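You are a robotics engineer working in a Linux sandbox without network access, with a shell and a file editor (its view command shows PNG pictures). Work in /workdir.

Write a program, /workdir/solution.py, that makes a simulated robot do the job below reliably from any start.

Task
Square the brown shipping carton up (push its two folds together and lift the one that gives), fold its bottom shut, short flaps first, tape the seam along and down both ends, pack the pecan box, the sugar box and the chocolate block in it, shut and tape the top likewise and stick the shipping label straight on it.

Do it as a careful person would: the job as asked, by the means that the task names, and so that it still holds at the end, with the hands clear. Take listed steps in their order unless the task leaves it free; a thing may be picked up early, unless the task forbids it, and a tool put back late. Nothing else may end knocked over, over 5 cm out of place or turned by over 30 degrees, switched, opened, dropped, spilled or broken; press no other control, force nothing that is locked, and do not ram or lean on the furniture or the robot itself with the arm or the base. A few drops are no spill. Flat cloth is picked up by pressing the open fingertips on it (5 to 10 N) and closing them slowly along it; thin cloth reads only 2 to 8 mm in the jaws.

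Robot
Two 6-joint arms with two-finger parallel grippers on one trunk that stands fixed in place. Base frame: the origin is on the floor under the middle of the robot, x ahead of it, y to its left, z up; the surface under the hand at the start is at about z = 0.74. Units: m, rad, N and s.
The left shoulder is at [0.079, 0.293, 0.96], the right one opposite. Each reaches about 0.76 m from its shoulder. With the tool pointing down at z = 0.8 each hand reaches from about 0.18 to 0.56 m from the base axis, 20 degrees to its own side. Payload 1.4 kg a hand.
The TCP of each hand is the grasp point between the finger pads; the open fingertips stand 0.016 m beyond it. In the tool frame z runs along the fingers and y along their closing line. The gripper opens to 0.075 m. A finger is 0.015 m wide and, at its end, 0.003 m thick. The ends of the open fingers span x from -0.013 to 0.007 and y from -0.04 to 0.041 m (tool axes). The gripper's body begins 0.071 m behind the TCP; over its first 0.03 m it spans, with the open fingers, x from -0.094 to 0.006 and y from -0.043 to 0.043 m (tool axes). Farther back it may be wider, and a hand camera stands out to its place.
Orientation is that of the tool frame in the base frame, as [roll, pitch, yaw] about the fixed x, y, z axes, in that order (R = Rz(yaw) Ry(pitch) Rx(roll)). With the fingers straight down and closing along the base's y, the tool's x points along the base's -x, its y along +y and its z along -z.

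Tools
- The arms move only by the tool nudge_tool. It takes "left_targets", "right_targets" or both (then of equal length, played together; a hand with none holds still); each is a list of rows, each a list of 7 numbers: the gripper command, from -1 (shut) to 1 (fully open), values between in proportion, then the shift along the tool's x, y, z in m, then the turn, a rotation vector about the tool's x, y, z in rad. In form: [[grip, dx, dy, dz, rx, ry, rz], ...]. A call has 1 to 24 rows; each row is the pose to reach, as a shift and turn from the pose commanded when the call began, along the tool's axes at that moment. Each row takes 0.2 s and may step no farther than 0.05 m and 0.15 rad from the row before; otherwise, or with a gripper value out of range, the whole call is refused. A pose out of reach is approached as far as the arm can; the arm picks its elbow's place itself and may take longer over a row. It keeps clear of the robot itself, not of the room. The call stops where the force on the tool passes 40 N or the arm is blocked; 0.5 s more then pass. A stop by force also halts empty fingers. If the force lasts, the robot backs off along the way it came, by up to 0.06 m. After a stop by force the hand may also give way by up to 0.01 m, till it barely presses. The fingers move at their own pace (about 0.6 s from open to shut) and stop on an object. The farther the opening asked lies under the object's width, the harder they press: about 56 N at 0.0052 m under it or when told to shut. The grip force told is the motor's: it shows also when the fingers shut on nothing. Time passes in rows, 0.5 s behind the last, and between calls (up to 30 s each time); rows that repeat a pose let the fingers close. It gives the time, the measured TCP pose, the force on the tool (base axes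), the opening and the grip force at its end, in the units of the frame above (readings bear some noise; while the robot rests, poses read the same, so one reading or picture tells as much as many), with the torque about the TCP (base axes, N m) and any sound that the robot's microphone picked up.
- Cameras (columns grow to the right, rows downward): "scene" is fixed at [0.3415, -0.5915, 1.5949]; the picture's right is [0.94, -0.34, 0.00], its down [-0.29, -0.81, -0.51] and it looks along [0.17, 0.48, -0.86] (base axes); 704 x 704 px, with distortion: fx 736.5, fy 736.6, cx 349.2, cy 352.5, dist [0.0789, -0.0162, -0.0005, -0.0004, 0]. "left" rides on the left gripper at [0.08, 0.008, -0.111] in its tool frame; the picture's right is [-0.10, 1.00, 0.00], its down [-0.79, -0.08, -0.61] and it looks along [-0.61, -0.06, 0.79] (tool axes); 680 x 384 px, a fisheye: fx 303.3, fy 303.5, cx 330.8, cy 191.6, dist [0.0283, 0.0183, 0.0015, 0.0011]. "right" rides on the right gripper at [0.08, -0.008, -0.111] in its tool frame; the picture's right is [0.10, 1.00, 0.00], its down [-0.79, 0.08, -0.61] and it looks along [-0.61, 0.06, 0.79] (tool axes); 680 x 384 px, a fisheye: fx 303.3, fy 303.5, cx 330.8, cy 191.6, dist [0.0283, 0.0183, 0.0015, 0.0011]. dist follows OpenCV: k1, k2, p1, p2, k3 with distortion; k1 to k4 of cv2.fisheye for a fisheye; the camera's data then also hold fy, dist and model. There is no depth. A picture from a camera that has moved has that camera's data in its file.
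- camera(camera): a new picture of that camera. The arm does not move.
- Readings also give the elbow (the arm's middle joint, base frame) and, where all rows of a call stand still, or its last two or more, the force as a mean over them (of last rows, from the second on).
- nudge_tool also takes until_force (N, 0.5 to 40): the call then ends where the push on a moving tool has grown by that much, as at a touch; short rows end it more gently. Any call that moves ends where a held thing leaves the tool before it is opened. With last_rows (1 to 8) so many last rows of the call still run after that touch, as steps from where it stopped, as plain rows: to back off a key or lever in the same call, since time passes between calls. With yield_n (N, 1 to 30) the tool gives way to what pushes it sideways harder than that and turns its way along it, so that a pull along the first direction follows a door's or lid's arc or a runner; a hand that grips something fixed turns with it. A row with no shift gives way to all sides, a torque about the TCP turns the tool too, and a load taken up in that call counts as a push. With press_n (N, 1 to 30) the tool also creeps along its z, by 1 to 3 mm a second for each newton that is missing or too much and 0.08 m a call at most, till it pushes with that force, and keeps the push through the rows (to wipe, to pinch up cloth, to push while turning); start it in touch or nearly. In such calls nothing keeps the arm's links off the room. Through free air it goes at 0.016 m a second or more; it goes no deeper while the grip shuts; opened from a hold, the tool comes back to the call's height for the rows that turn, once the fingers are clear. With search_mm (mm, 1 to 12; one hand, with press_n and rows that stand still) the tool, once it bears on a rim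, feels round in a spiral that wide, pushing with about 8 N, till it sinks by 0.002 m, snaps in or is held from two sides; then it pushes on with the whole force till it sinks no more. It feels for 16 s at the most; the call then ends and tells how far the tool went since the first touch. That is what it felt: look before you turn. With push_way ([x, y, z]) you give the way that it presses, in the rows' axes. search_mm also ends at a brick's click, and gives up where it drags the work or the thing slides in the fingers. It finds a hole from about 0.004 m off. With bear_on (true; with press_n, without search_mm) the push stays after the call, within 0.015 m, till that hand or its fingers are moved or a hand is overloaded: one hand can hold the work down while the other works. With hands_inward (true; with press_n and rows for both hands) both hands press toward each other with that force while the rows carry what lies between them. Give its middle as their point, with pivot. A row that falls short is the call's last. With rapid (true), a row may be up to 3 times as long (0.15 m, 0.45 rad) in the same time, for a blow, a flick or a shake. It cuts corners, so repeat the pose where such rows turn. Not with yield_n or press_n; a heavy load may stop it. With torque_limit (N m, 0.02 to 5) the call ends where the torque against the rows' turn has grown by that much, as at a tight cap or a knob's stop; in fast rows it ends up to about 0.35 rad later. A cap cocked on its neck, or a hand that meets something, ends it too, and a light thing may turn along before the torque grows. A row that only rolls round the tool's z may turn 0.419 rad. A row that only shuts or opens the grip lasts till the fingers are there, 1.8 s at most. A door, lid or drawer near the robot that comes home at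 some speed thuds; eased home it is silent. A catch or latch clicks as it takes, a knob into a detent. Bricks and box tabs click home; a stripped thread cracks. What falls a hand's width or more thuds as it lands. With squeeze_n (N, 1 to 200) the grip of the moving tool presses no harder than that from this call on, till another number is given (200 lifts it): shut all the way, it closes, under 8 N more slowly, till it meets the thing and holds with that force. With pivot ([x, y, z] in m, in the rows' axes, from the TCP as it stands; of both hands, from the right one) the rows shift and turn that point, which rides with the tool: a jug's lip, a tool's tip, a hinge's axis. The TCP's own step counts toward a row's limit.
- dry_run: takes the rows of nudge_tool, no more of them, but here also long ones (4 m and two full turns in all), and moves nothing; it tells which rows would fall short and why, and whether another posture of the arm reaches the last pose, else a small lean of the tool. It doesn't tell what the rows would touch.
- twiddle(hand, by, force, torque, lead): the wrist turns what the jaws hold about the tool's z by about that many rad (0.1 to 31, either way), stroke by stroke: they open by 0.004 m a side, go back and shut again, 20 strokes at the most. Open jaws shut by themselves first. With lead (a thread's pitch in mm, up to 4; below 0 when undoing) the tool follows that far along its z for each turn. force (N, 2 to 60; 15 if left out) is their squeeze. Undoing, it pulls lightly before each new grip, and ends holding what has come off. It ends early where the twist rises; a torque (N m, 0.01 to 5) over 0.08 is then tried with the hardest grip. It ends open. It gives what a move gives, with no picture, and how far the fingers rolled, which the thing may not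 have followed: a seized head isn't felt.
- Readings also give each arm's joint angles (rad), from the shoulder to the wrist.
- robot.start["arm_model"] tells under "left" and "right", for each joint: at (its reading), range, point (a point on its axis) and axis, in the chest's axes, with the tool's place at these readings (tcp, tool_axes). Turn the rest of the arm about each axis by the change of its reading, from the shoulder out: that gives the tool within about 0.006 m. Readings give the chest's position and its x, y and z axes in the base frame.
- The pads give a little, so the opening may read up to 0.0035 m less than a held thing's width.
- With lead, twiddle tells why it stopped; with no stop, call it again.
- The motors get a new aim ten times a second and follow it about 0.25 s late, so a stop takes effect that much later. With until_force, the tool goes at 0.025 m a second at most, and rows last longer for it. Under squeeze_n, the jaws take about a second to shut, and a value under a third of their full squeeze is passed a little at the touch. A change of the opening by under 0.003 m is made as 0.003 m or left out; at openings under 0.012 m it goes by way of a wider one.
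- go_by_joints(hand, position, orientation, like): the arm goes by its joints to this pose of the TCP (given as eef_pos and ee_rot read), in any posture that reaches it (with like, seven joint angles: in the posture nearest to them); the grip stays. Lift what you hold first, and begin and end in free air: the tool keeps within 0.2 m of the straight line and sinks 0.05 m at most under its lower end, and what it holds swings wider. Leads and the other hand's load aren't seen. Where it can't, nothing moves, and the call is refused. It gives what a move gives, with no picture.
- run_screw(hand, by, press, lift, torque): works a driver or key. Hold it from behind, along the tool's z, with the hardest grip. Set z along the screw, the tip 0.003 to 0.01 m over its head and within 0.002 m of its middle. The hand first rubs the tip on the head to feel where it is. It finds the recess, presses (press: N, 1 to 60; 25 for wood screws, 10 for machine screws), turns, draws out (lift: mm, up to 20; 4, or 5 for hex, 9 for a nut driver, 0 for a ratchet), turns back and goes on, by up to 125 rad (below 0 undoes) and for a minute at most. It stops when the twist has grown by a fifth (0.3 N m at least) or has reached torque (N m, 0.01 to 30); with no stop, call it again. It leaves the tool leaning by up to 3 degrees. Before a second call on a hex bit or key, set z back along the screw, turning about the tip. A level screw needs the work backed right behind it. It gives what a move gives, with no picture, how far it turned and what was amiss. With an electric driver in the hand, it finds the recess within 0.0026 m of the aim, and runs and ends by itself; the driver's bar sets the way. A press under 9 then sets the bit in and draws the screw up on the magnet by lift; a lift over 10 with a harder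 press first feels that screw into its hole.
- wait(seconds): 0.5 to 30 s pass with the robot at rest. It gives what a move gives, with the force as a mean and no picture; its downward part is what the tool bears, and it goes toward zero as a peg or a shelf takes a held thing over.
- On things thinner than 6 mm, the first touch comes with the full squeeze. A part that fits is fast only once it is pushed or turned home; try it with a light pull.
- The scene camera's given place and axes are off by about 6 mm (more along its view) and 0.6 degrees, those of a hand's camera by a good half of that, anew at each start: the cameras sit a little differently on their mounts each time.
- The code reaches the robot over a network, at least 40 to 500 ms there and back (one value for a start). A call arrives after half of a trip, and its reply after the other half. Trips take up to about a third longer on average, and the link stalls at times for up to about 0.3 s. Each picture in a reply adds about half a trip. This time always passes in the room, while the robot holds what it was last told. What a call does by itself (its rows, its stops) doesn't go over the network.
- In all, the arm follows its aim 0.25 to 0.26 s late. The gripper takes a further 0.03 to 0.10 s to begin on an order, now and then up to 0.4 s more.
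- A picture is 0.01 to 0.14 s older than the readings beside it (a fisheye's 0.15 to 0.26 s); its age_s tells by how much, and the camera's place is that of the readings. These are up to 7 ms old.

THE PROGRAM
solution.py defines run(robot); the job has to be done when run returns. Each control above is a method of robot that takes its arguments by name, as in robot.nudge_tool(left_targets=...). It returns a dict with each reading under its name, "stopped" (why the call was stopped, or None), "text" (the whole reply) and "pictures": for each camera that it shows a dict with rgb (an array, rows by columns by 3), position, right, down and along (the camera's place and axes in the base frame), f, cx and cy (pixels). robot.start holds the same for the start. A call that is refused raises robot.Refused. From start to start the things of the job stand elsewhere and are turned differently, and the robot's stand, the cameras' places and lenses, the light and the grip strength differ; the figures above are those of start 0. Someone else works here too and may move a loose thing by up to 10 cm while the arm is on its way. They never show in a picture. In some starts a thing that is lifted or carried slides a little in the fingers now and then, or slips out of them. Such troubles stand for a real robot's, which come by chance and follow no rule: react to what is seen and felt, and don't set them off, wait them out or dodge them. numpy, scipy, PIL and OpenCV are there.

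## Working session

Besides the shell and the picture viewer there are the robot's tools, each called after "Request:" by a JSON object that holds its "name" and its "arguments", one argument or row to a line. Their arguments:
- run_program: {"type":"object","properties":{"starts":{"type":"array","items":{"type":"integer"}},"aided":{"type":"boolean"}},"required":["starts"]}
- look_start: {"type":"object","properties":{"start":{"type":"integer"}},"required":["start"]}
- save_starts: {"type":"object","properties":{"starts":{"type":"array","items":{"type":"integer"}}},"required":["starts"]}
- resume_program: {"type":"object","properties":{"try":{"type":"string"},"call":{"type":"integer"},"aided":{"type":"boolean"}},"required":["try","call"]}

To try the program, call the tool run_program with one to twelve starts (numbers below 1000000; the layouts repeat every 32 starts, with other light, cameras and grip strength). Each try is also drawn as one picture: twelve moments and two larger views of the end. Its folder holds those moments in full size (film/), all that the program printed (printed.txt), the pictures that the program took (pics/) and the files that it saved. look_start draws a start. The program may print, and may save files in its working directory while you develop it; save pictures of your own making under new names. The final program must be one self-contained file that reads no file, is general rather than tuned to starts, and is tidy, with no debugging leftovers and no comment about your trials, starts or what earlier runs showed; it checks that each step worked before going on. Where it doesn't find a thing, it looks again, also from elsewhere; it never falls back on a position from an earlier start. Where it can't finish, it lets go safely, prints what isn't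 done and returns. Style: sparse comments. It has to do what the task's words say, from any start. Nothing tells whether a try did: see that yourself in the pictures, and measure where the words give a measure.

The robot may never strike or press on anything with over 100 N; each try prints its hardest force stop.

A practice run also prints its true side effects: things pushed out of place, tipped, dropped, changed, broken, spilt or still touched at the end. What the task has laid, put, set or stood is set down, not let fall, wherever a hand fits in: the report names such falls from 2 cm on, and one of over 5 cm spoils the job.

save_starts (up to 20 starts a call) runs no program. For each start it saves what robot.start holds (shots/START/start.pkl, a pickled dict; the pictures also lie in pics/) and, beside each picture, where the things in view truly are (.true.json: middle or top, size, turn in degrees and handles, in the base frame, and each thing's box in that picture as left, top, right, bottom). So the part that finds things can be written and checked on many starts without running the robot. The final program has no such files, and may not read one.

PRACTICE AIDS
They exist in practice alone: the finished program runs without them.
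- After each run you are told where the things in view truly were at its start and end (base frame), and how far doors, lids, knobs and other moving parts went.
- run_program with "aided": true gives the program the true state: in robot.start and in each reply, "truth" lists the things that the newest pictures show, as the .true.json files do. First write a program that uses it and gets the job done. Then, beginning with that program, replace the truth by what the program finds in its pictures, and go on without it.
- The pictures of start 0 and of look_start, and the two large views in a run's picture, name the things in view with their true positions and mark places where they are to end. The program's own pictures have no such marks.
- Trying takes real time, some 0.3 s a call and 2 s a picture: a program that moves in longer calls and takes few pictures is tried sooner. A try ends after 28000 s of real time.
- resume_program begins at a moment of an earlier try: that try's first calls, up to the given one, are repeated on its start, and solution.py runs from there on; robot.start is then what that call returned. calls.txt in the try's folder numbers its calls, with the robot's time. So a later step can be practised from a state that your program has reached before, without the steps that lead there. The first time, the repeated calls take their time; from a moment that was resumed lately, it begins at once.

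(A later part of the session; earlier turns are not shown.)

View /tmp/a.png

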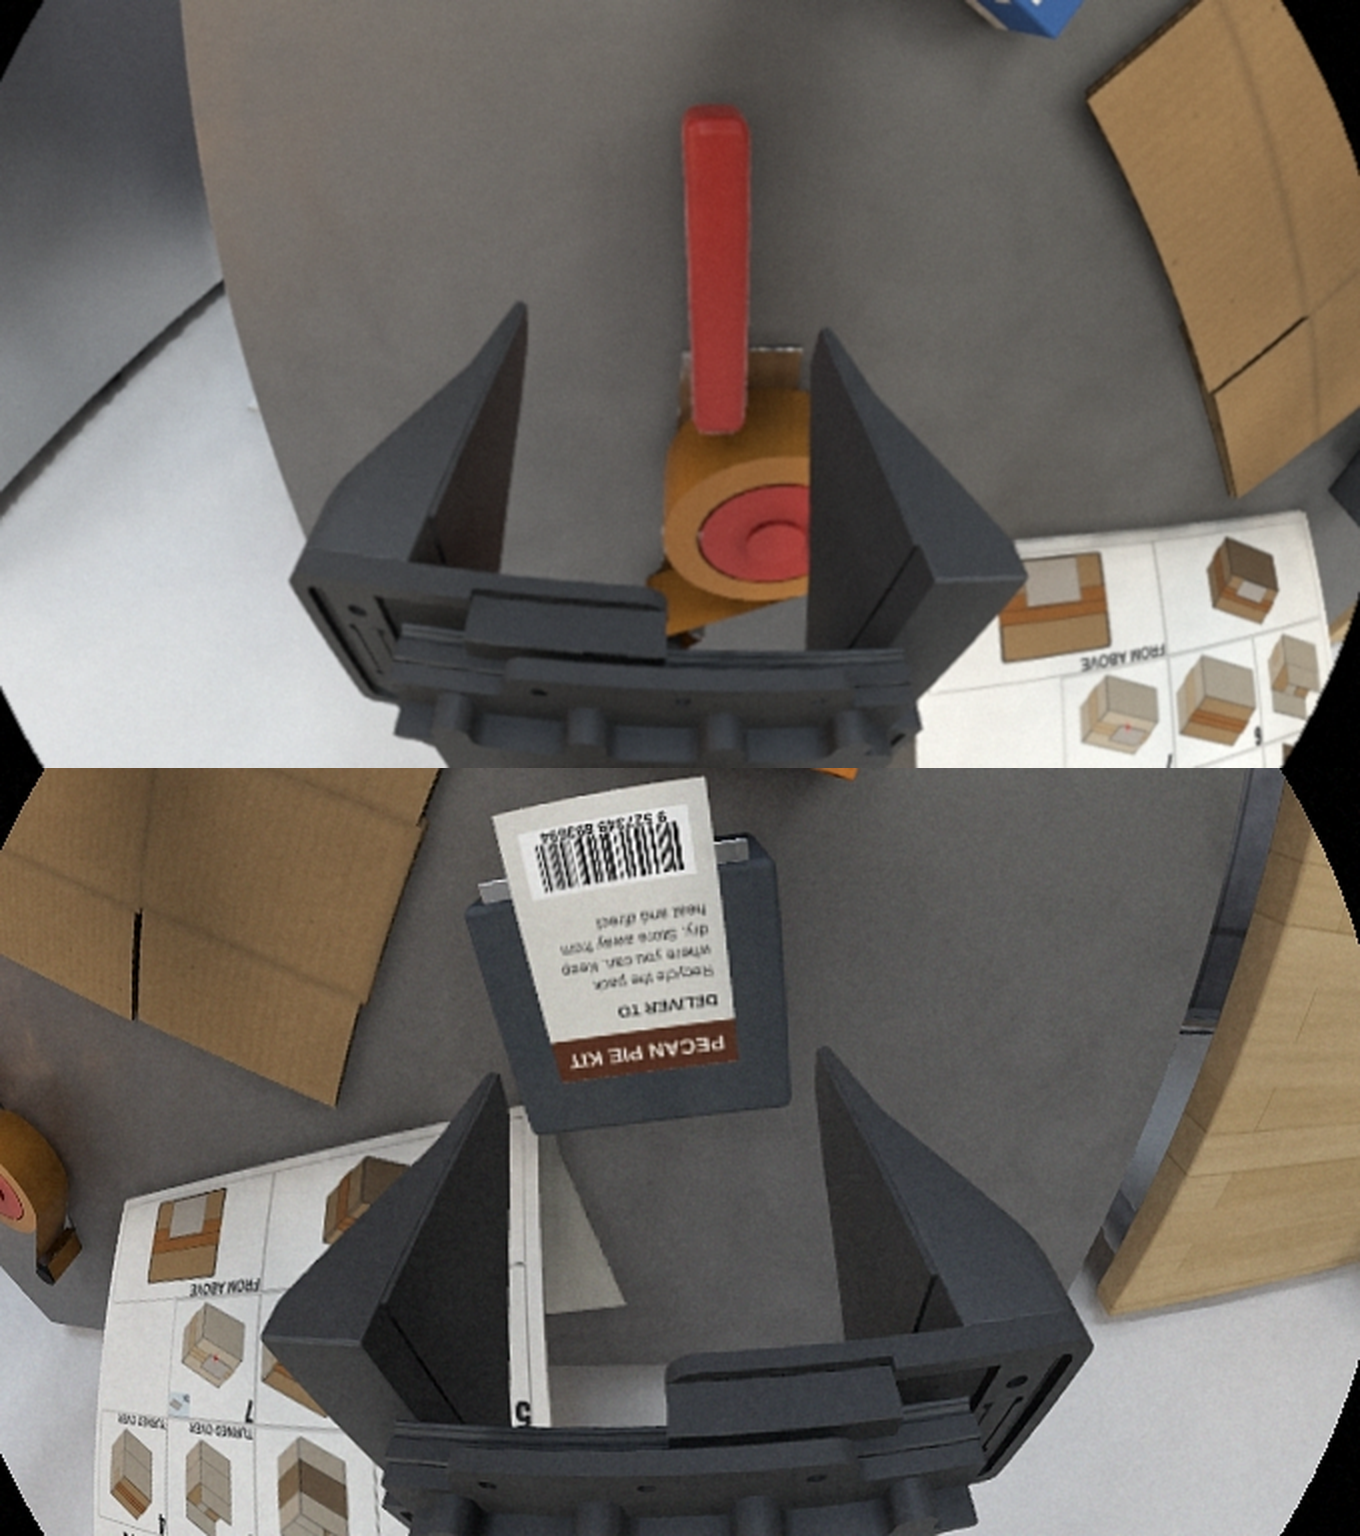

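```bash
cd /workdir; cat > dev/kin.py <<'EOF'
import pickle, time
import numpy as np
import cv2
from scipy.spatial.transform import Rotation as Rot
np.set_printoptions(precision=4, suppress=True, linewidth=200)

X, Y, Z = np.eye(3)
rad, deg = np.radians, np.degrees
def vec(*a): return np.array(a, float)
def rpy(r): return Rot.from_euler('xyz', r).as_matrix()
def to_rpy(R): return Rot.from_matrix(R).as_euler('xyz')
def rotv(v): return Rot.from_rotvec(np.asarray(v, float)).as_matrix()
def logr(R): return Rot.from_matrix(R).as_rotvec()
def unit(v):
    v = np.asarray(v, float); return v / np.linalg.norm(v)
def frame(z, x):
    z = unit(z); x = np.asarray(x, float); x = unit(x - z * (x @ z))
    return np.column_stack([x, np.cross(z, x), z])
def Rz(d): return rotv(Z * rad(d))
def Ry(d): return rotv(Y * rad(d))
def Rx(d): return rotv(X * rad(d))
DOWN = frame([0, 0, -1], [-1, 0, 0])
SIDE = {'left': 1, 'right': -1}
LO = vec(-2.583, -1.536, 0.035, -1.536, 0.035, -2.059)
HI = vec(3.019, 2.059, 3.054, 1.536, 3.107, 2.059)

def ik(h, p, R):
    """Joint angles for a tool pose, and the least distance to a joint limit (below 0: out of reach)."""
    s = SIDE[h]
    w = p - 0.1663 * R[:, 2] - 0.044 * R[:, 0] - vec(0.06, 0.3 * s, 0.96)
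    az = np.arctan2(w[1], w[0])
    e, n = vec(np.cos(az), np.sin(az), 0), vec(-np.sin(az), np.cos(az), 0)
    z = R[:, 2]
    pitch = np.arctan2(z @ e, z[2]) % (2 * np.pi)
    q5 = np.arccos(np.clip(-s * (z @ n), -1, 1))
    a = w @ e - 0.02 - 0.074 * np.sin(pitch)
    b = w[2] - 0.074 * np.cos(pitch)
    l1, l2, off = 0.264, np.hypot(0.06, 0.245), np.arctan2(0.06, 0.245)
    c = (a * a + b * b - l1 * l1 - l2 * l2) / (2 * l1 * l2)
    bend = np.arccos(np.clip(c, -1, 1))
    q2 = np.arctan2(a, b) - np.arctan2(l2 * np.sin(bend), l1 + l2 * np.cos(bend))
    q3 = bend + off
    q4 = pitch - q2 - q3
    x0 = np.cos(pitch) * e - np.sin(pitch) * Z
    q6 = -s * np.arctan2(R[:, 0] @ np.cross(z, x0), R[:, 0] @ x0)
    q = vec(-s * az, q2, q3, q4, q5, q6)
    margin = min((q - LO).min(), (HI - q).min(), bend - 0.15 if c < 1 else (1 - c) * 3 - 0.15)
    return q, margin

def links(h, q):
    s = SIDE[h]; az = -s * q[0]
    e = vec(np.cos(az), np.sin(az), 0)
    d = lambda t: np.sin(t) * e + np.cos(t) * Z
    sh = vec(0.06, 0.3 * s, 0.96) + 0.02 * e
    el = sh + 0.264 * d(q[1])
    j4 = el + 0.245 * d(q[1] + q[2]) - 0.06 * d(q[1] + q[2] + np.pi / 2)
    return sh, el, j4, j4 + 0.074 * d(q[1] + q[2] + q[3])
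EOF
cat > /tmp/t.py <<'EOF'
exec(open('/workdir/dev/kin.py').read())
for i in [0,1]:
  d=pickle.load(open(f'/workdir/shots/{i}/start.pkl','rb'))
  for h in SIDE:
    q,m=ik(h,np.array(d[h+'_eef_pos']),rpy(d[h+'_ee_rot']))
    print(q,d[h+'_joint angles'],links(h,q)[1],d[h+'_elbow'])
print(ik('left',vec(0.44,0.36,0.85), frame([0.7,0,-1],[-1,0,0])))
for pitch in [0,15,30,45,60,90,-15,-30]:
    print('pitch',pitch)
    for z in [0.76,0.8,0.85,0.9,0.95,1.0,1.05]:
        xs=[x for x in np.arange(0.05,0.9,0.01) if ik('right',vec(x,-0.3,z),Ry(-pitch)@DOWN)[1]>0.02]
        print('  z %.2f'%z, '%.2f-%.2f'%(min(xs),max(xs)) if xs else None,end=';')
    print()
EOF
python3 /tmp/t.py
```

```text
[0.3371 0.3193 1.5508 1.2929 1.5626 0.3374] [0.337, 0.318, 0.0, 1.552, 1.293, 1.562, 0.337] [0.1571 0.266  1.2107] [0.157, 0.2661, 1.2111]
[0.5275 0.2523 1.6355 1.251  1.566  0.528 ] [0.527, 0.251, 0.0, 1.635, 1.25, 1.566, 0.527] [ 0.1342 -0.2568  1.2156] [0.1339, -0.257, 1.2159]
[0.5392 0.2714 1.4214 1.4409 1.5654 0.5356] [0.539, 0.272, 0.0, 1.421, 1.442, 1.566, 0.534] [0.1379 0.2534 1.2143] [0.1379, 0.253, 1.2139]
[0.6214 0.4134 1.418  1.3035 1.5736 0.6178] [0.621, 0.415, 0.0, 1.415, 1.306, 1.574, 0.618] [ 0.1625 -0.2266  1.2018] [0.163, -0.2262, 1.2021]
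(array([-0.185 ,  0.2214,  2.2025,  0.115 ,  1.4651, -0.1521]), np.float64(0.8514755692608564))
pitch 0
  z 0.76 0.12-0.54;  z 0.80 0.08-0.54;  z 0.85 0.05-0.53;  z 0.90 0.06-0.51;  z 0.95 0.10-0.47;  z 1.00 0.17-0.40;  z 1.05 None;
pitch 15
  z 0.76 0.18-0.61;  z 0.80 0.14-0.60;  z 0.85 0.07-0.59;  z 0.90 0.08-0.58;  z 0.95 0.10-0.55;  z 1.00 0.13-0.52;  z 1.05 0.19-0.46;
pitch 30
  z 0.76 0.25-0.67;  z 0.80 0.22-0.67;  z 0.85 0.13-0.66;  z 0.90 0.11-0.64;  z 0.95 0.11-0.62;  z 1.00 0.12-0.59;  z 1.05 0.15-0.56;
pitch 45
  z 0.76 0.31-0.73;  z 0.80 0.30-0.73;  z 0.85 0.20-0.72;  z 0.90 0.18-0.71;  z 0.95 0.15-0.69;  z 1.00 0.15-0.67;  z 1.05 0.15-0.64;
pitch 60
  z 0.76 0.38-0.77;  z 0.80 0.36-0.78;  z 0.85 0.35-0.77;  z 0.90 0.25-0.77;  z 0.95 0.22-0.75;  z 1.00 0.19-0.74;  z 1.05 0.19-0.71;
pitch 90
  z 0.76 0.65-0.81;  z 0.80 0.63-0.82;  z 0.85 0.60-0.83;  z 0.90 0.54-0.83;  z 0.95 0.41-0.83;  z 1.00 0.36-0.82;  z 1.05 0.28-0.81;
pitch -15
  z 0.76 0.07-0.48;  z 0.80 0.05-0.47;  z 0.85 0.05-0.45;  z 0.90 0.05-0.41;  z 0.95 0.10-0.35;  z 1.00 None;  z 1.05 None;
pitch -30
  z 0.76 0.05-0.41;  z 0.80 0.05-0.39;  z 0.85 0.05-0.36;  z 0.90 0.05-0.31;  z 0.95 0.12-0.20;  z 1.00 None;  z 1.05 None;
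```

```bash
cd /workdir; cat > dev/mot.py <<'EOF'

class Bot:
    def __init__(self, robot):
        self.robot = robot
        self.r = robot.start
        self.cmd = {h: self.pose(h) for h in SIDE}
        self.grip = {h: float(np.clip(self.r[h + '_width'] / 0.0375 - 1, -1, 1)) for h in SIDE}
        for h in SIDE:
            if self.r[h + '_gripper_force'] > 5: self.grip[h] = -1.0
        self.truth = {}
        self.n = 0
        self.note(robot.start)

    def note(self, r):
        for t in r.get('truth') or []:
            self.truth[t['name'].replace('brown shipping carton', 'c')] = t

    def pose(self, h):
        return np.array(self.r[h + '_eef_pos']), rpy(self.r[h + '_ee_rot'])

    def force(self, h):
        return np.array(self.r.get(h + '_mean force', self.r[h + '_contact_force']))

    def show(self, tag, hands=SIDE):
        s = '#%d %s t=%.0f' % (self.n, tag, self.r['time'])
        for h in hands:
            p, R = self.pose(h)
            s += ' | %s p%s e%s a%s F%s w%.4f' % (h[0], np.round(p, 3), np.round((p - self.cmd[h][0]) * 1000).astype(int), np.round(deg(logr(R @ self.cmd[h][1].T)), 1), np.round(self.force(h), 0), self.r[h + '_width'])
        if self.r.get('stopped'): s += ' STOP ' + str(self.r['stopped'])
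        for k in self.r:
            if 'sound' in k or 'hear' in k: s += ' %s:%s' % (k, self.r[k])
        print(s)

    def look(self, cam):
        r = self.robot.camera(camera=cam); self.n += 1
        self.note(r)
        return r['pictures'][cam]

    def wait(self, s):
        self.r = self.robot.wait(seconds=s); self.n += 1

    def jump(self, h, p, R):
        self.r = self.robot.go_by_joints(hand=h, position=[float(v) for v in p], orientation=[float(v) for v in to_rpy(R)])
        self.n += 1
        self.cmd[h] = (np.array(p, float), R)

    def move(self, left=None, right=None, step=0.03, turn=0.12, hold=0, grip=None, **kw):
        """Runs through the poses given for each hand; False if the robot stopped on the way."""
        ways = {h: (w if isinstance(w, list) else [w]) for h, w in (('left', left), ('right', right)) if w is not None}
        self.grip.update(grip or {})
        rows = {h: [] for h in ways}
        at = {h: self.cmd[h] for h in ways}
        for i in range(max(map(len, ways.values()))):
            to = {h: w[min(i, len(w) - 1)] for h, w in ways.items()}
            spin = {h: logr(to[h][1] @ at[h][1].T) for h in ways}
            n = max(1, *(int(np.ceil(max(np.linalg.norm(to[h][0] - at[h][0]) / step, np.linalg.norm(spin[h]) / turn) - 1e-6)) for h in ways))
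            for h in ways:
                rows[h] += [(at[h][0] + (to[h][0] - at[h][0]) * k / n, rotv(spin[h] * k / n) @ at[h][1]) for k in range(1, n + 1)]
            at = to
        for h in ways:
            rows[h] += [rows[h][-1]] * hold
            worst = min(ik(h, *r)[1] for r in rows[h])
            if worst < 0: print('   limit', h, round(worst, 3), min((ik(h, *r) for r in rows[h]), key=lambda a: a[1])[0])
        total = len(next(iter(rows.values())))
        calls = -(-total // 24)
        for c in range(calls):
            part = {h: rows[h][c * total // calls:(c + 1) * total // calls] for h in ways}
            args = {}
            for h in ways:
                p0, R0 = self.cmd[h]
                args[h + '_targets'] = [[float(self.grip[h]), *map(float, R0.T @ (p - p0)), *map(float, logr(R0.T @ R))] for p, R in part[h]]
            self.r = self.robot.nudge_tool(**args, **kw); self.n += 1
            if self.r['stopped']:
                for h in ways: self.cmd[h] = self.pose(h)
                return False
            for h in ways: self.cmd[h] = part[h][-1]
        return True

    def go(self, h, *poses, grip=None, **kw):
        return self.move(**{h: list(poses)}, grip=None if grip is None else {h: grip}, **kw)

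    def by(self, h, d, **kw):
        return self.go(h, (self.cmd[h][0] + np.asarray(d, float), self.cmd[h][1]), **kw)

    def jaws(self, h, g, **kw):
        return self.go(h, self.cmd[h], grip=g, **kw)

def opening(w): return w / 0.0375 - 1
EOF
cat > dev/e2.py <<'EOF'
def run(robot):
    b = Bot(robot)
    b.go('right', (vec(0.66,-0.25,0.90), Ry(-45)@DOWN)); b.show('a',['right']); b.look('right')
    b.go('right', (vec(0.69,-0.25,0.85), Ry(-45)@DOWN)); b.show('a',['right']); b.look('right')
    b.go('right', (vec(0.60,-0.27,0.86), Ry(-40)@DOWN)); b.show('a',['right']); b.look('right')
    R=Rz(12+8)@DOWN
    b.go('right', (vec(0.467,-0.307,0.86), R)); b.show('a',['right']); b.look('right')
    g=b.truth['red tape gun']; print(g)
    R=Rz(12)@DOWN
    p=vec(*g['handles'][0])
    b.go('right', (p+0.06*Z,R),(p,R),step=0.02); b.show('a',['right']); b.look('right')
    b.jaws('right',-1); b.show('grip',['right']); b.look('right'); print(b.truth['red tape gun'])
    b.by('right',0.1*Z); b.show('lift',['right']); b.look('right'); b.look('scene'); print(b.truth['red tape gun'])
    b.wait(1); b.show('lift',['right'])
    R=Rz(75)@DOWN
    b.go('right',(vec(0.35,-0.15,0.9),R)); b.look('scene'); print(b.truth['red tape gun'])
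    b.go('left',(vec(0.40,0.18,0.97),Rz(-60)@Ry(-60)@DOWN)); b.look('left')
    b.go('left',(vec(0.43,0.12,0.97),Rz(-60)@Ry(-50)@DOWN)); b.look('left')
    b.go('left',(vec(0.33,0.12,0.90),Rz(-45)@Ry(-60)@DOWN)); b.look('left');b.look('scene')
EOF
cat dev/kin.py dev/mot.py dev/e2.py > solution.py
```

```text
(no output)
```

Request:
{"name": "run_program", "arguments": {
  "starts": [2],
  "aided": true
}}

```text
start 2: the program ran to its end; ended at 27 s after 25 calls; force stops 0; side effects: kit tape gun is still touched; picture: runs/004_start2/film.png
truly, at the start (base frame, m): pecan box middle [0.379, 0.396, 0.762], turned -109.0 degrees; brown shipping carton inside top [0.367, 0.157, 0.823], turned -125.0 degrees; sugar box middle [0.312, -0.25, 0.762], turned -111.0 degrees; chocolate block middle [0.273, 0.351, 0.753], turned 81.0 degrees; shipping label middle [0.478, 0.347, 0.815], turned -87.0 degrees; label feeder middle [0.504, 0.349, 0.777], turned -87.0 degrees; brown shipping carton left bottom flap middle [0.349, 0.206, 0.748], turned to 0.0 degrees (shut 90.0, open 0.0); brown shipping carton front bottom flap middle [0.328, 0.183, 0.742], turned to 0.0 degrees (shut 90.0, open 0.0); brown shipping carton left wall middle [0.425, 0.153, 0.748], turned to 2.0 degrees (shut 90.0, open 0.0); red tape gun middle [0.555, -0.271, 0.769], turned 12.0 degrees; brown shipping carton right top flap middle [0.376, -0.08, 0.745], turned to -0.0 degrees (shut 90.0, open 0.0); brown shipping carton back top flap middle [0.396, -0.058, 0.751], turned to 0.0 degrees (shut 90.0, open 0.0); brown shipping carton left top flap middle [0.501, 0.101, 0.748], turned to 0.0 degrees (shut 90.0, open 0.0); brown shipping carton right wall middle [0.299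, -0.028, 0.745], turned to 2.0 degrees (shut 90.0, open 0.0); brown shipping carton back bottom flap middle [0.237, 0.052, 0.751], turned to 0.0 degrees (shut 90.0, open 0.0); brown shipping carton front top flap middle [0.487, 0.074, 0.742], turned to 0.0 degrees (shut 90.0, open 0.0)
truly, at the end (base frame, m): brown shipping carton middle [0.408, 0.128, 0.742], turned -125.0 degrees; pecan box middle [0.379, 0.396, 0.762], turned -109.0 degrees; brown shipping carton inside top [0.367, 0.157, 0.823], turned -125.0 degrees; sugar box middle [0.312, -0.25, 0.762], turned -111.0 degrees; shipping label middle [0.478, 0.347, 0.815], turned -87.0 degrees; red tape gun middle [0.353, -0.068, 0.884], turned 77.0 degrees; brown shipping carton front bottom flap middle [0.328, 0.183, 0.742], turned to 0.0 degrees (shut 90.0, open 0.0); brown shipping carton left bottom flap middle [0.349, 0.206, 0.748], turned to 0.0 degrees (shut 90.0, open 0.0); brown shipping carton left wall middle [0.425, 0.153, 0.748], turned to 2.0 degrees (shut 90.0, open 0.0); brown shipping carton back top flap middle [0.396, -0.058, 0.751], turned to 0.0 degrees (shut 90.0, open 0.0); brown shipping carton back bottom flap middle [0.237, 0.052, 0.751], turned to 0.0 degrees (shut 90.0, open 0.0); brown shipping carton back wall middle [0.317, -0.003, 0.751], turned to 178.0 degrees (shut 90.0, open 0.0); brown shipping carton right wall middle [0.299, -0.028, 0.745], turned to 2.0 degrees (shut 90.0, open 0.0); brown shipping carton right bottom flap middle [0.224, 0.025, 0.745], turned to -0.0 degrees (shut 90.0, open 0.0); brown shipping carton front top flap middle [0.487, 0.074, 0.742], turned to 0.0 degrees (shut 90.0, open 0.0); brown shipping carton left top flap middle [0.501, 0.101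, 0.748], turned to 0.0 degrees (shut 90.0, open 0.0)
truly, parts that move: brown shipping carton left bottom flap turns from 90 (shut) to 0 (open) degrees: 0 at the start, 0 to 0 on the way, 0 at the end; brown shipping carton front bottom flap turns from 90 (shut) to 0 (open) degrees: 0 at the start, 0 to 0 on the way, 0 at the end; brown shipping carton left wall turns from 90 (shut) to 0 (open) degrees: 2 at the start, 2 to 2 on the way, 2 at the end; brown shipping carton right top flap turns from 90 (shut) to 0 (open) degrees: -0 at the start, -0 to -0 on the way, -0 at the end; brown shipping carton back top flap turns from 90 (shut) to 0 (open) degrees: 0 at the start, 0 to 0 on the way, 0 at the end; brown shipping carton left top flap turns from 90 (shut) to 0 (open) degrees: 0 at the start, 0 to 0 on the way, 0 at the end; brown shipping carton right wall turns from 90 (shut) to 0 (open) degrees: 2 at the start, 2 to 2 on the way, 2 at the end; brown shipping carton back bottom flap turns from 90 (shut) to 0 (open) degrees: 0 at the start, 0 to 0 on the way, 0 at the end
#1 a t=3 | r p[ 0.658 -0.25   0.901] e[-2 -1  1] a[0.1 0.3 0.2] F[-3. -0.  0.] w0.0749
#3 a t=5 | r p[ 0.688 -0.25   0.852] e[-1 -1  2] a[ 0.1  0.1 -0.1] F[-3.  0.  1.] w0.0749
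#5 a t=6 | r p[ 0.599 -0.27   0.857] e[-1  0 -3] a[ 0.1  0.7 -0.3] F[ 2.  0. -0.] w0.0749
#7 a t=9 | r p[ 0.466 -0.306  0.862] e[-1  1  2] a[ 0.4 -0.3 -0.1] F[-3. -1. -0.] w0.0749
{'name': 'red tape gun', 'centre': [0.555, -0.271, 0.769], 'size': [0.307, 0.125, 0.058], 'yaw': 12.0, 'tilt': 0, 'foot_top_z': [0.74, 0.798], 'handles': [[0.467, -0.307, 0.769]]}
#9 a t=11 | r p[ 0.468 -0.307  0.772] e[2 0 3] a[ 0.  -0.3  0.2] F[-0.  0.  1.] w0.0749
#11 grip t=12 | r p[ 0.468 -0.307  0.77 ] e[1 0 1] a[ 0.  -0.2  0.1] F[ 1. -0.  1.] w0.0218
{'name': 'red tape gun', 'centre': [0.553, -0.266, 0.769], 'size': [0.307, 0.125, 0.058], 'yaw': 15.0, 'tilt': 1, 'foot_top_z': [0.739, 0.799], 'handles': [[0.466, -0.306, 0.769]]}
#13 lift t=14 | r p[ 0.456 -0.307  0.854] e[-12   0 -15] a[ 0.   3.3 -0. ] F[-0. -0. -5.] w0.0218
{'name': 'red tape gun', 'centre': [0.541, -0.267, 0.847], 'size': [0.307, 0.125, 0.058], 'yaw': 14.0, 'tilt': 3, 'foot_top_z': [0.809, 0.885], 'handles': [[0.455, -0.307, 0.853]]}
#16 lift t=16 | r p[ 0.455 -0.307  0.854] e[-12   0 -14] a[0.  3.4 0.1] F[-0.  0. -5.] w0.0218
{'name': 'red tape gun', 'centre': [0.352, -0.068, 0.884], 'size': [0.307, 0.125, 0.058], 'yaw': 77.0, 'tilt': 4, 'foot_top_z': [0.844, 0.923], 'handles': [[0.348, -0.163, 0.889]]}
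```

```bash
cd /workdir; cat > dev/mont.py <<'EOF'
import sys,glob,os
from PIL import Image, ImageDraw
# usage: mont.py run cols width pattern...   (pattern: glob within pics/, optional @x0,y0,x1,y1 crop)
run=sys.argv[1]; cols=int(sys.argv[2]); w=int(sys.argv[3])
d=sorted(glob.glob('/workdir/runs/*'))[-1] if run=='last' else glob.glob(f'/workdir/runs/{run}*')[0]
ims=[]
for pat in sys.argv[4:]:
    crop=None
    if '@' in pat: pat,c=pat.split('@'); crop=tuple(map(int,c.split(',')))
    fs=sorted(glob.glob(f'{d}/{pat}' if '/' in pat else f'{d}/pics/{pat}.png'))
    for f in fs:
        if os.path.basename(f).startswith('000') and '000' not in pat: continue
        im=Image.open(f).convert('RGB')
        if crop: im=im.crop(crop)
        im=im.resize((w,int(w*im.height/im.width)),Image.LANCZOS)
        ImageDraw.Draw(im).text((3,3),os.path.basename(f)[:-4],fill=(255,255,0)); ims.append(im)
rows=[ims[i:i+cols] for i in range(0,len(ims),cols)]
W=Image.new('RGB',(w*cols,sum(max(i.height for i in r) for r in rows))); y=0
for r in rows:
    for k,i in enumerate(r): W.paste(i,(k*w,y))
    y+=max(i.height for i in r)
W.save('/tmp/a.png'); print(d,W.size,len(ims))
EOF
ls runs/004_start2/pics/*.png | xargs -n1 basename | tr '\n' ' '; python3 dev/mont.py last 2 680 002_right 004_right 006_right '02?_left'
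```

```text
000_left.png 000_right.png 000_scene.png 002_right.png 004_right.png 007_right.png 009_right.png 011_right.png 014_right.png 016_right.png 017_scene.png 020_scene.png 022_left.png 024_left.png 027_left.png 028_scene.png /workdir/runs/004_start2 (1360, 1152) 5
```

View /tmp/a.png

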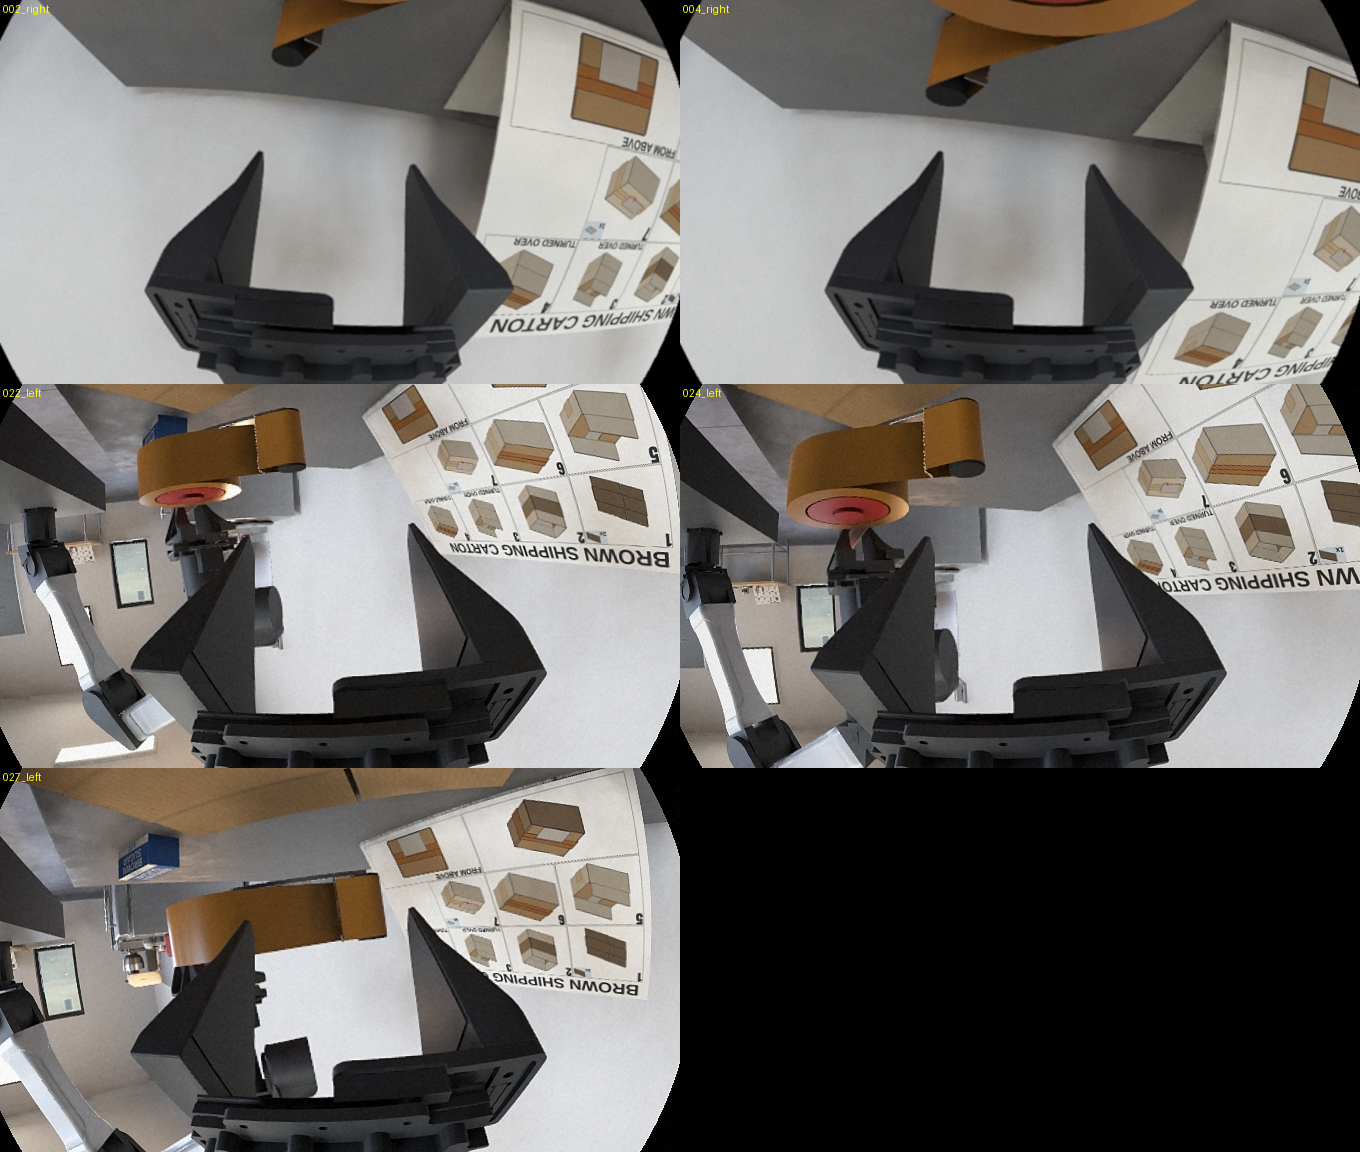

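```bash
cd /workdir; cat > dev/cam.py <<'EOF'

class Cam:
    def __init__(self, pic):
        self.rgb = np.asarray(pic['rgb']) if 'rgb' in pic else None
        self.p = np.array(pic['position'], float)
        u, _, v = np.linalg.svd(np.column_stack([pic['right'], pic['down'], pic['along']]))
        self.R = u @ v
        self.f = vec(pic['f'], pic.get('fy', pic['f']))
        self.c = vec(pic['cx'], pic['cy'])
        self.k = np.array(pic.get('dist', [0] * 5), float)
        self.fisheye = pic.get('model') == 'fisheye'

    def project(self, P):
        q = (np.asarray(P, float) - self.p) @ self.R
        k = self.k
        if self.fisheye:
            r = np.maximum(np.hypot(q[..., 0], q[..., 1]), 1e-9)
            t = np.arctan2(r, q[..., 2]); t2 = t * t
            uv = q[..., :2] * (t * (1 + t2 * (k[0] + t2 * (k[1] + t2 * (k[2] + t2 * k[3])))) / r)[..., None]
        else:
            x, y = np.moveaxis(np.clip(q[..., :2] / np.maximum(q[..., 2:], 1e-3), -1.2, 1.2), -1, 0)
            r2 = x * x + y * y
            g = 1 + r2 * (k[0] + r2 * (k[1] + r2 * k[4]))
            uv = np.stack([x * g + 2 * k[2] * x * y + k[3] * (r2 + 2 * x * x), y * g + k[2] * (r2 + 2 * y * y) + 2 * k[3] * x * y], -1)
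        return uv * self.f + self.c

    def rays(self, uv):
        m = (np.asarray(uv, float) - self.c) / self.f
        k = self.k
        if self.fisheye:
            r = np.maximum(np.linalg.norm(m, axis=-1), 1e-9); t = r.copy()
            for _ in range(12):
                t2 = t * t
                t = r / (1 + t2 * (k[0] + t2 * (k[1] + t2 * (k[2] + t2 * k[3]))))
            d = np.concatenate([m * (np.sin(t) / r)[..., None], np.cos(t)[..., None]], -1)
        else:
            K = np.array([[self.f[0], 0, self.c[0]], [0, self.f[1], self.c[1]], [0, 0, 1]])
            n = cv2.undistortPoints(np.asarray(uv, float).reshape(-1, 1, 2), K, k).reshape(m.shape)
            d = np.concatenate([n, np.ones_like(n[..., :1])], -1)
            d /= np.linalg.norm(d, axis=-1, keepdims=True)
        return d @ self.R.T

    def hit(self, uv, z):
        d = self.rays(uv)
        return self.p + d * ((z - self.p[2]) / np.minimum(d[..., 2:], -1e-6))

    def flat(self, origin, ex, ey, nx, ny, img=None):
        """The picture resampled on a plane: pixel (column i, row j) is origin + i ex + j ey."""
        P = origin + np.arange(nx)[None, :, None] * ex + np.arange(ny)[:, None, None] * ey
        uv = self.project(P).astype(np.float32)
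        return cv2.remap(self.rgb if img is None else img, uv[..., 0], uv[..., 1], cv2.INTER_LINEAR)
EOF
cat > dev/off.py <<'EOF'
import json,glob,os
from PIL import Image
for f in ['kin','cam']: exec(open(f'/workdir/dev/{f}.py').read())
def rundir(run): return sorted(glob.glob('/workdir/runs/*'))[-1] if run=='last' else glob.glob(f'/workdir/runs/{run}*')[0]
def load(path):
    d=json.load(open(path+'.json')); d['rgb']=np.array(Image.open(path+'.png').convert('RGB')); return Cam(d)
def pic(run,name): return load(f'{rundir(run)}/pics/{name}')
def truth(i):
    T={}
    for c in ['scene','left','right']:
        for t in json.load(open(f'/workdir/shots/{i}/pics/000_{c}.true.json'))['things']: T[t['name'].replace('brown shipping carton','c')]=t
    return T
def save(ims,cols=1,path='/tmp/a.png'):
    h=max(i.shape[0] for i in ims); w=max(i.shape[1] for i in ims)
    W=np.zeros((h*-(-len(ims)//cols),w*cols,3),np.uint8)
    for k,i in enumerate(ims):
        if i.ndim==2: i=np.dstack([i]*3)
        W[k//cols*h:k//cols*h+i.shape[0],k%cols*w:k%cols*w+i.shape[1]]=i
    Image.fromarray(W).save(path)
EOF
cat > /tmp/t.py <<'EOF'
exec(open('/workdir/dev/off.py').read())
ims=[]
for c,(ctr,yaw) in [(pic('004','007_right'),((0.555,-0.271),12)),(load('/workdir/shots/2/pics/000_scene'),((0.555,-0.271),12))]:
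    R=Rz(yaw); s=0.0003
    o=vec(*ctr,0.794)+R@vec(-0.18,0.09,0)
    im=c.flat(o,R@X*s,-R@Y*s,1200,600)
    for i in range(0,1200,100): cv2.line(im,(i,0),(i,12),(255,255,0))
    for i in range(0,600,100): cv2.line(im,(0,i),(12,i),(255,255,0))
    ims.append(im)
c=load('/workdir/shots/0/pics/000_scene')
ims.append(cv2.resize(c.rgb[450:650,300:700],(1200,600),interpolation=cv2.INTER_CUBIC))
save(ims)
EOF
python3 /tmp/t.py
```

```text
(no output)
```

View /tmp/a.png

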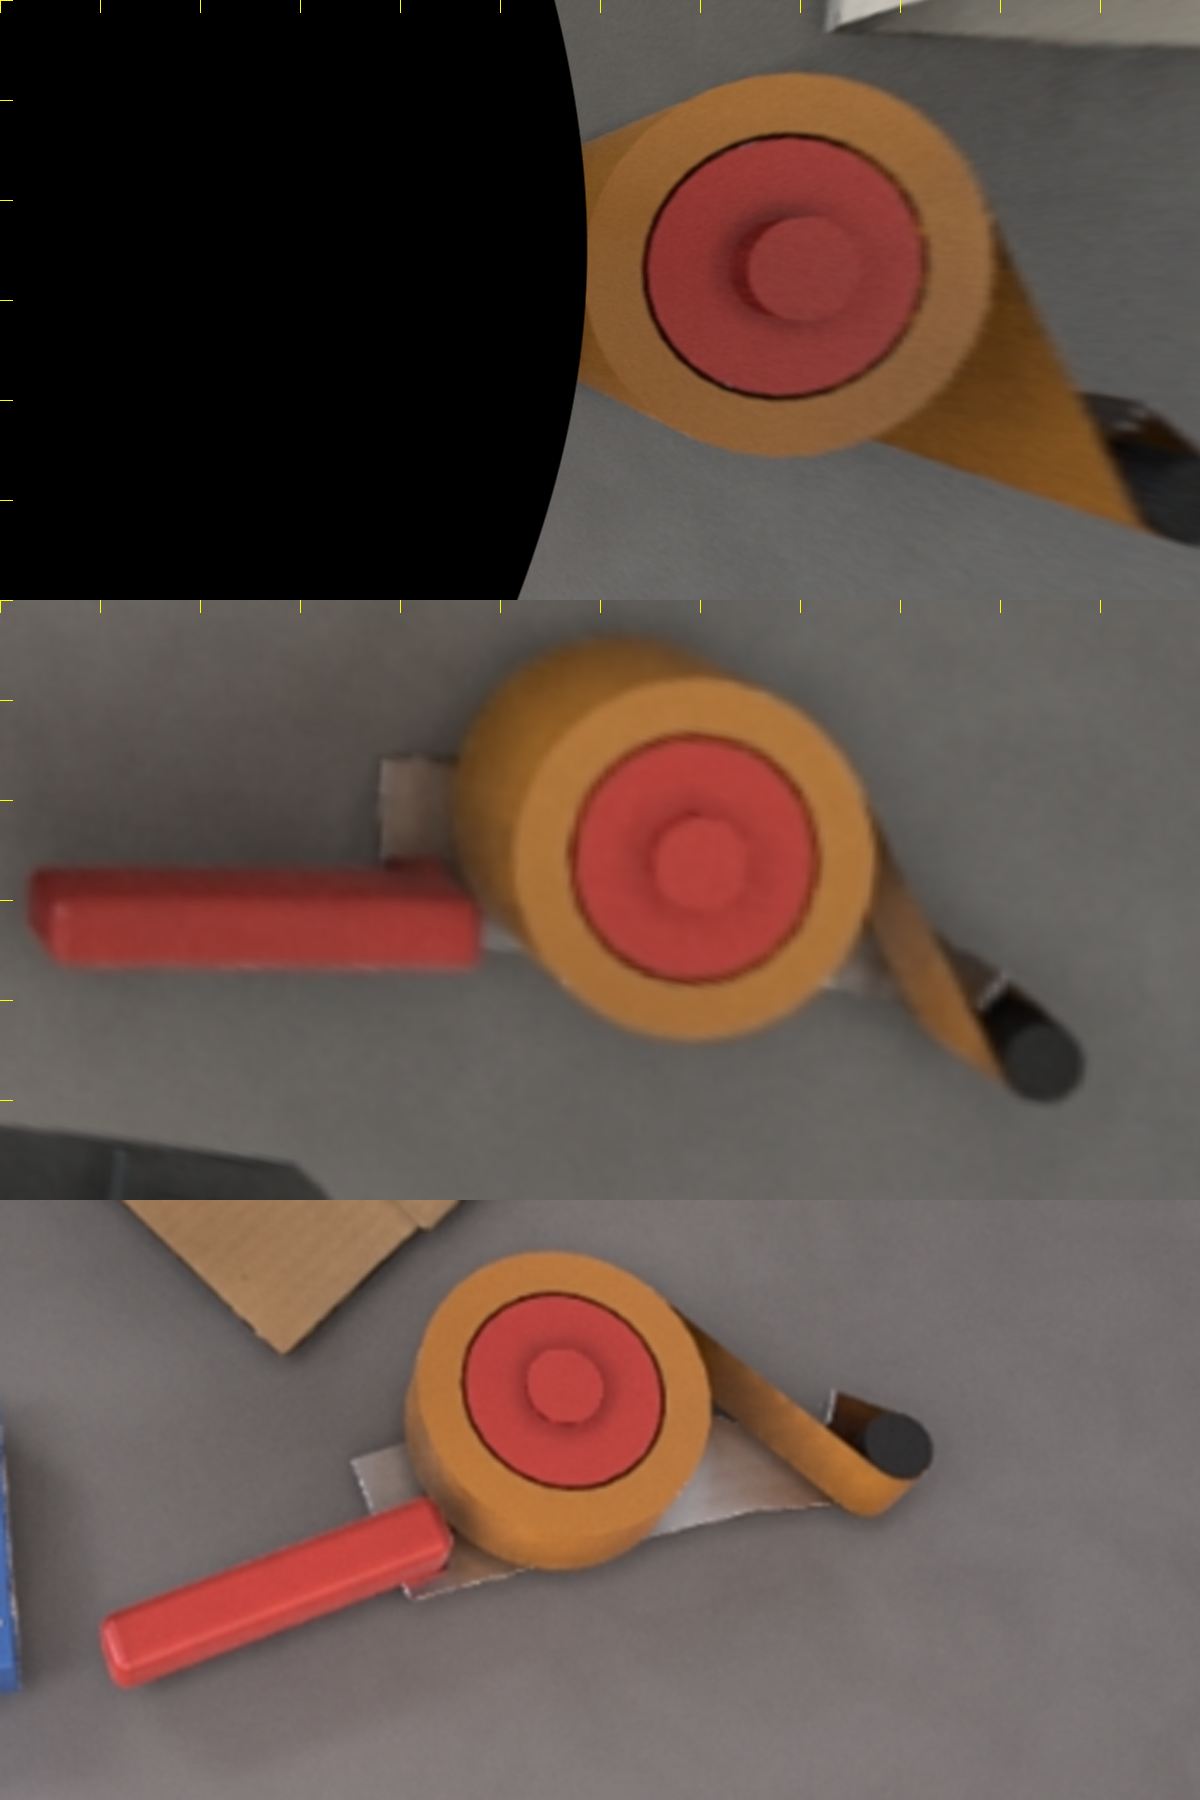

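```bash
cd /workdir; ls runs/004_start2/film; python3 -c "
from PIL import Image
import glob
print([Image.open(f).size for f in sorted(glob.glob('runs/004_start2/film/*.png'))])
im=Image.open('runs/004_start2/film.png'); print(im.size); im.thumbnail((1200,1200)); im.save('/tmp/a.png')"
```

```text
00_0s.png
01_6s.png
02_6s.png
03_12s.png
04_15s.png
05_15s.png
06_19s.png
07_19s.png
08_25s.png
09_27s.png
10_27s.png
11_27s.png
[(640, 400), (640, 400), (640, 400), (640, 400), (640, 400), (640, 400), (640, 400), (640, 400), (640, 400), (640, 400), (640, 400), (640, 400)]
(1280, 1000)
```

View /tmp/a.png

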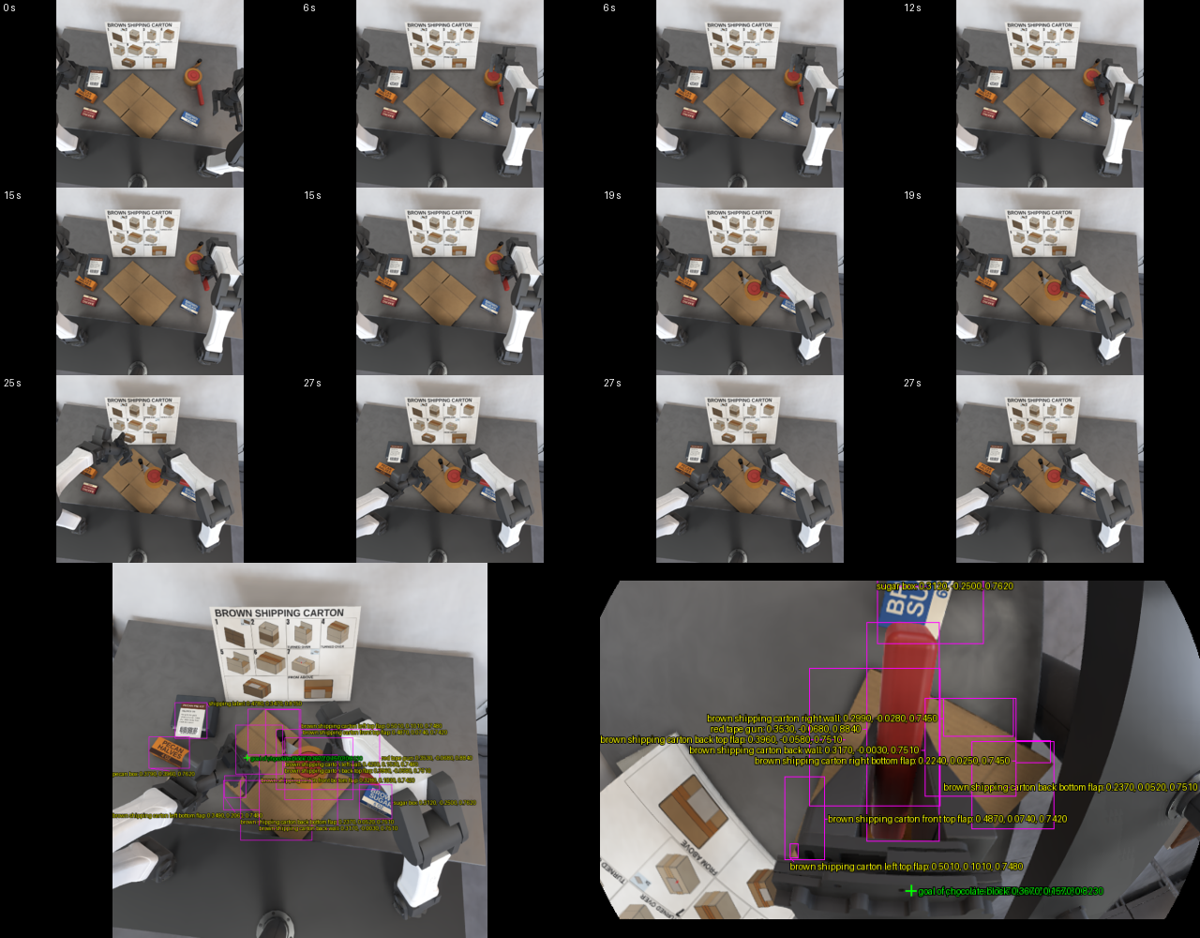

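```bash
cd /workdir; cat > /tmp/t.py <<'EOF'
exec(open('/workdir/dev/off.py').read())
ims=[]
for i in [0,2,7,9,12,14,16,19,21,23,25,26]:
    c=load(f'/workdir/shots/{i}/pics/000_scene'); s=0.002
    im=c.flat(vec(0.85,0.55,0.74),-Y*s,-X*s,550,375)
    for y in np.arange(-0.5,0.55,0.1): 
        for x in np.arange(0.1,0.85,0.1): cv2.circle(im,(int((0.55-y)/s+.5),int((0.85-x)/s+.5)),2,(0,255,0) if abs(y)>0.01 and abs(x-0.4)>0.01 else (255,0,0),-1)
    cv2.putText(im,str(i),(5,20),0,0.7,(255,255,0),2)
    ims.append(im)
save(ims,3)
EOF
python3 /tmp/t.py
```

```text
(no output)
```

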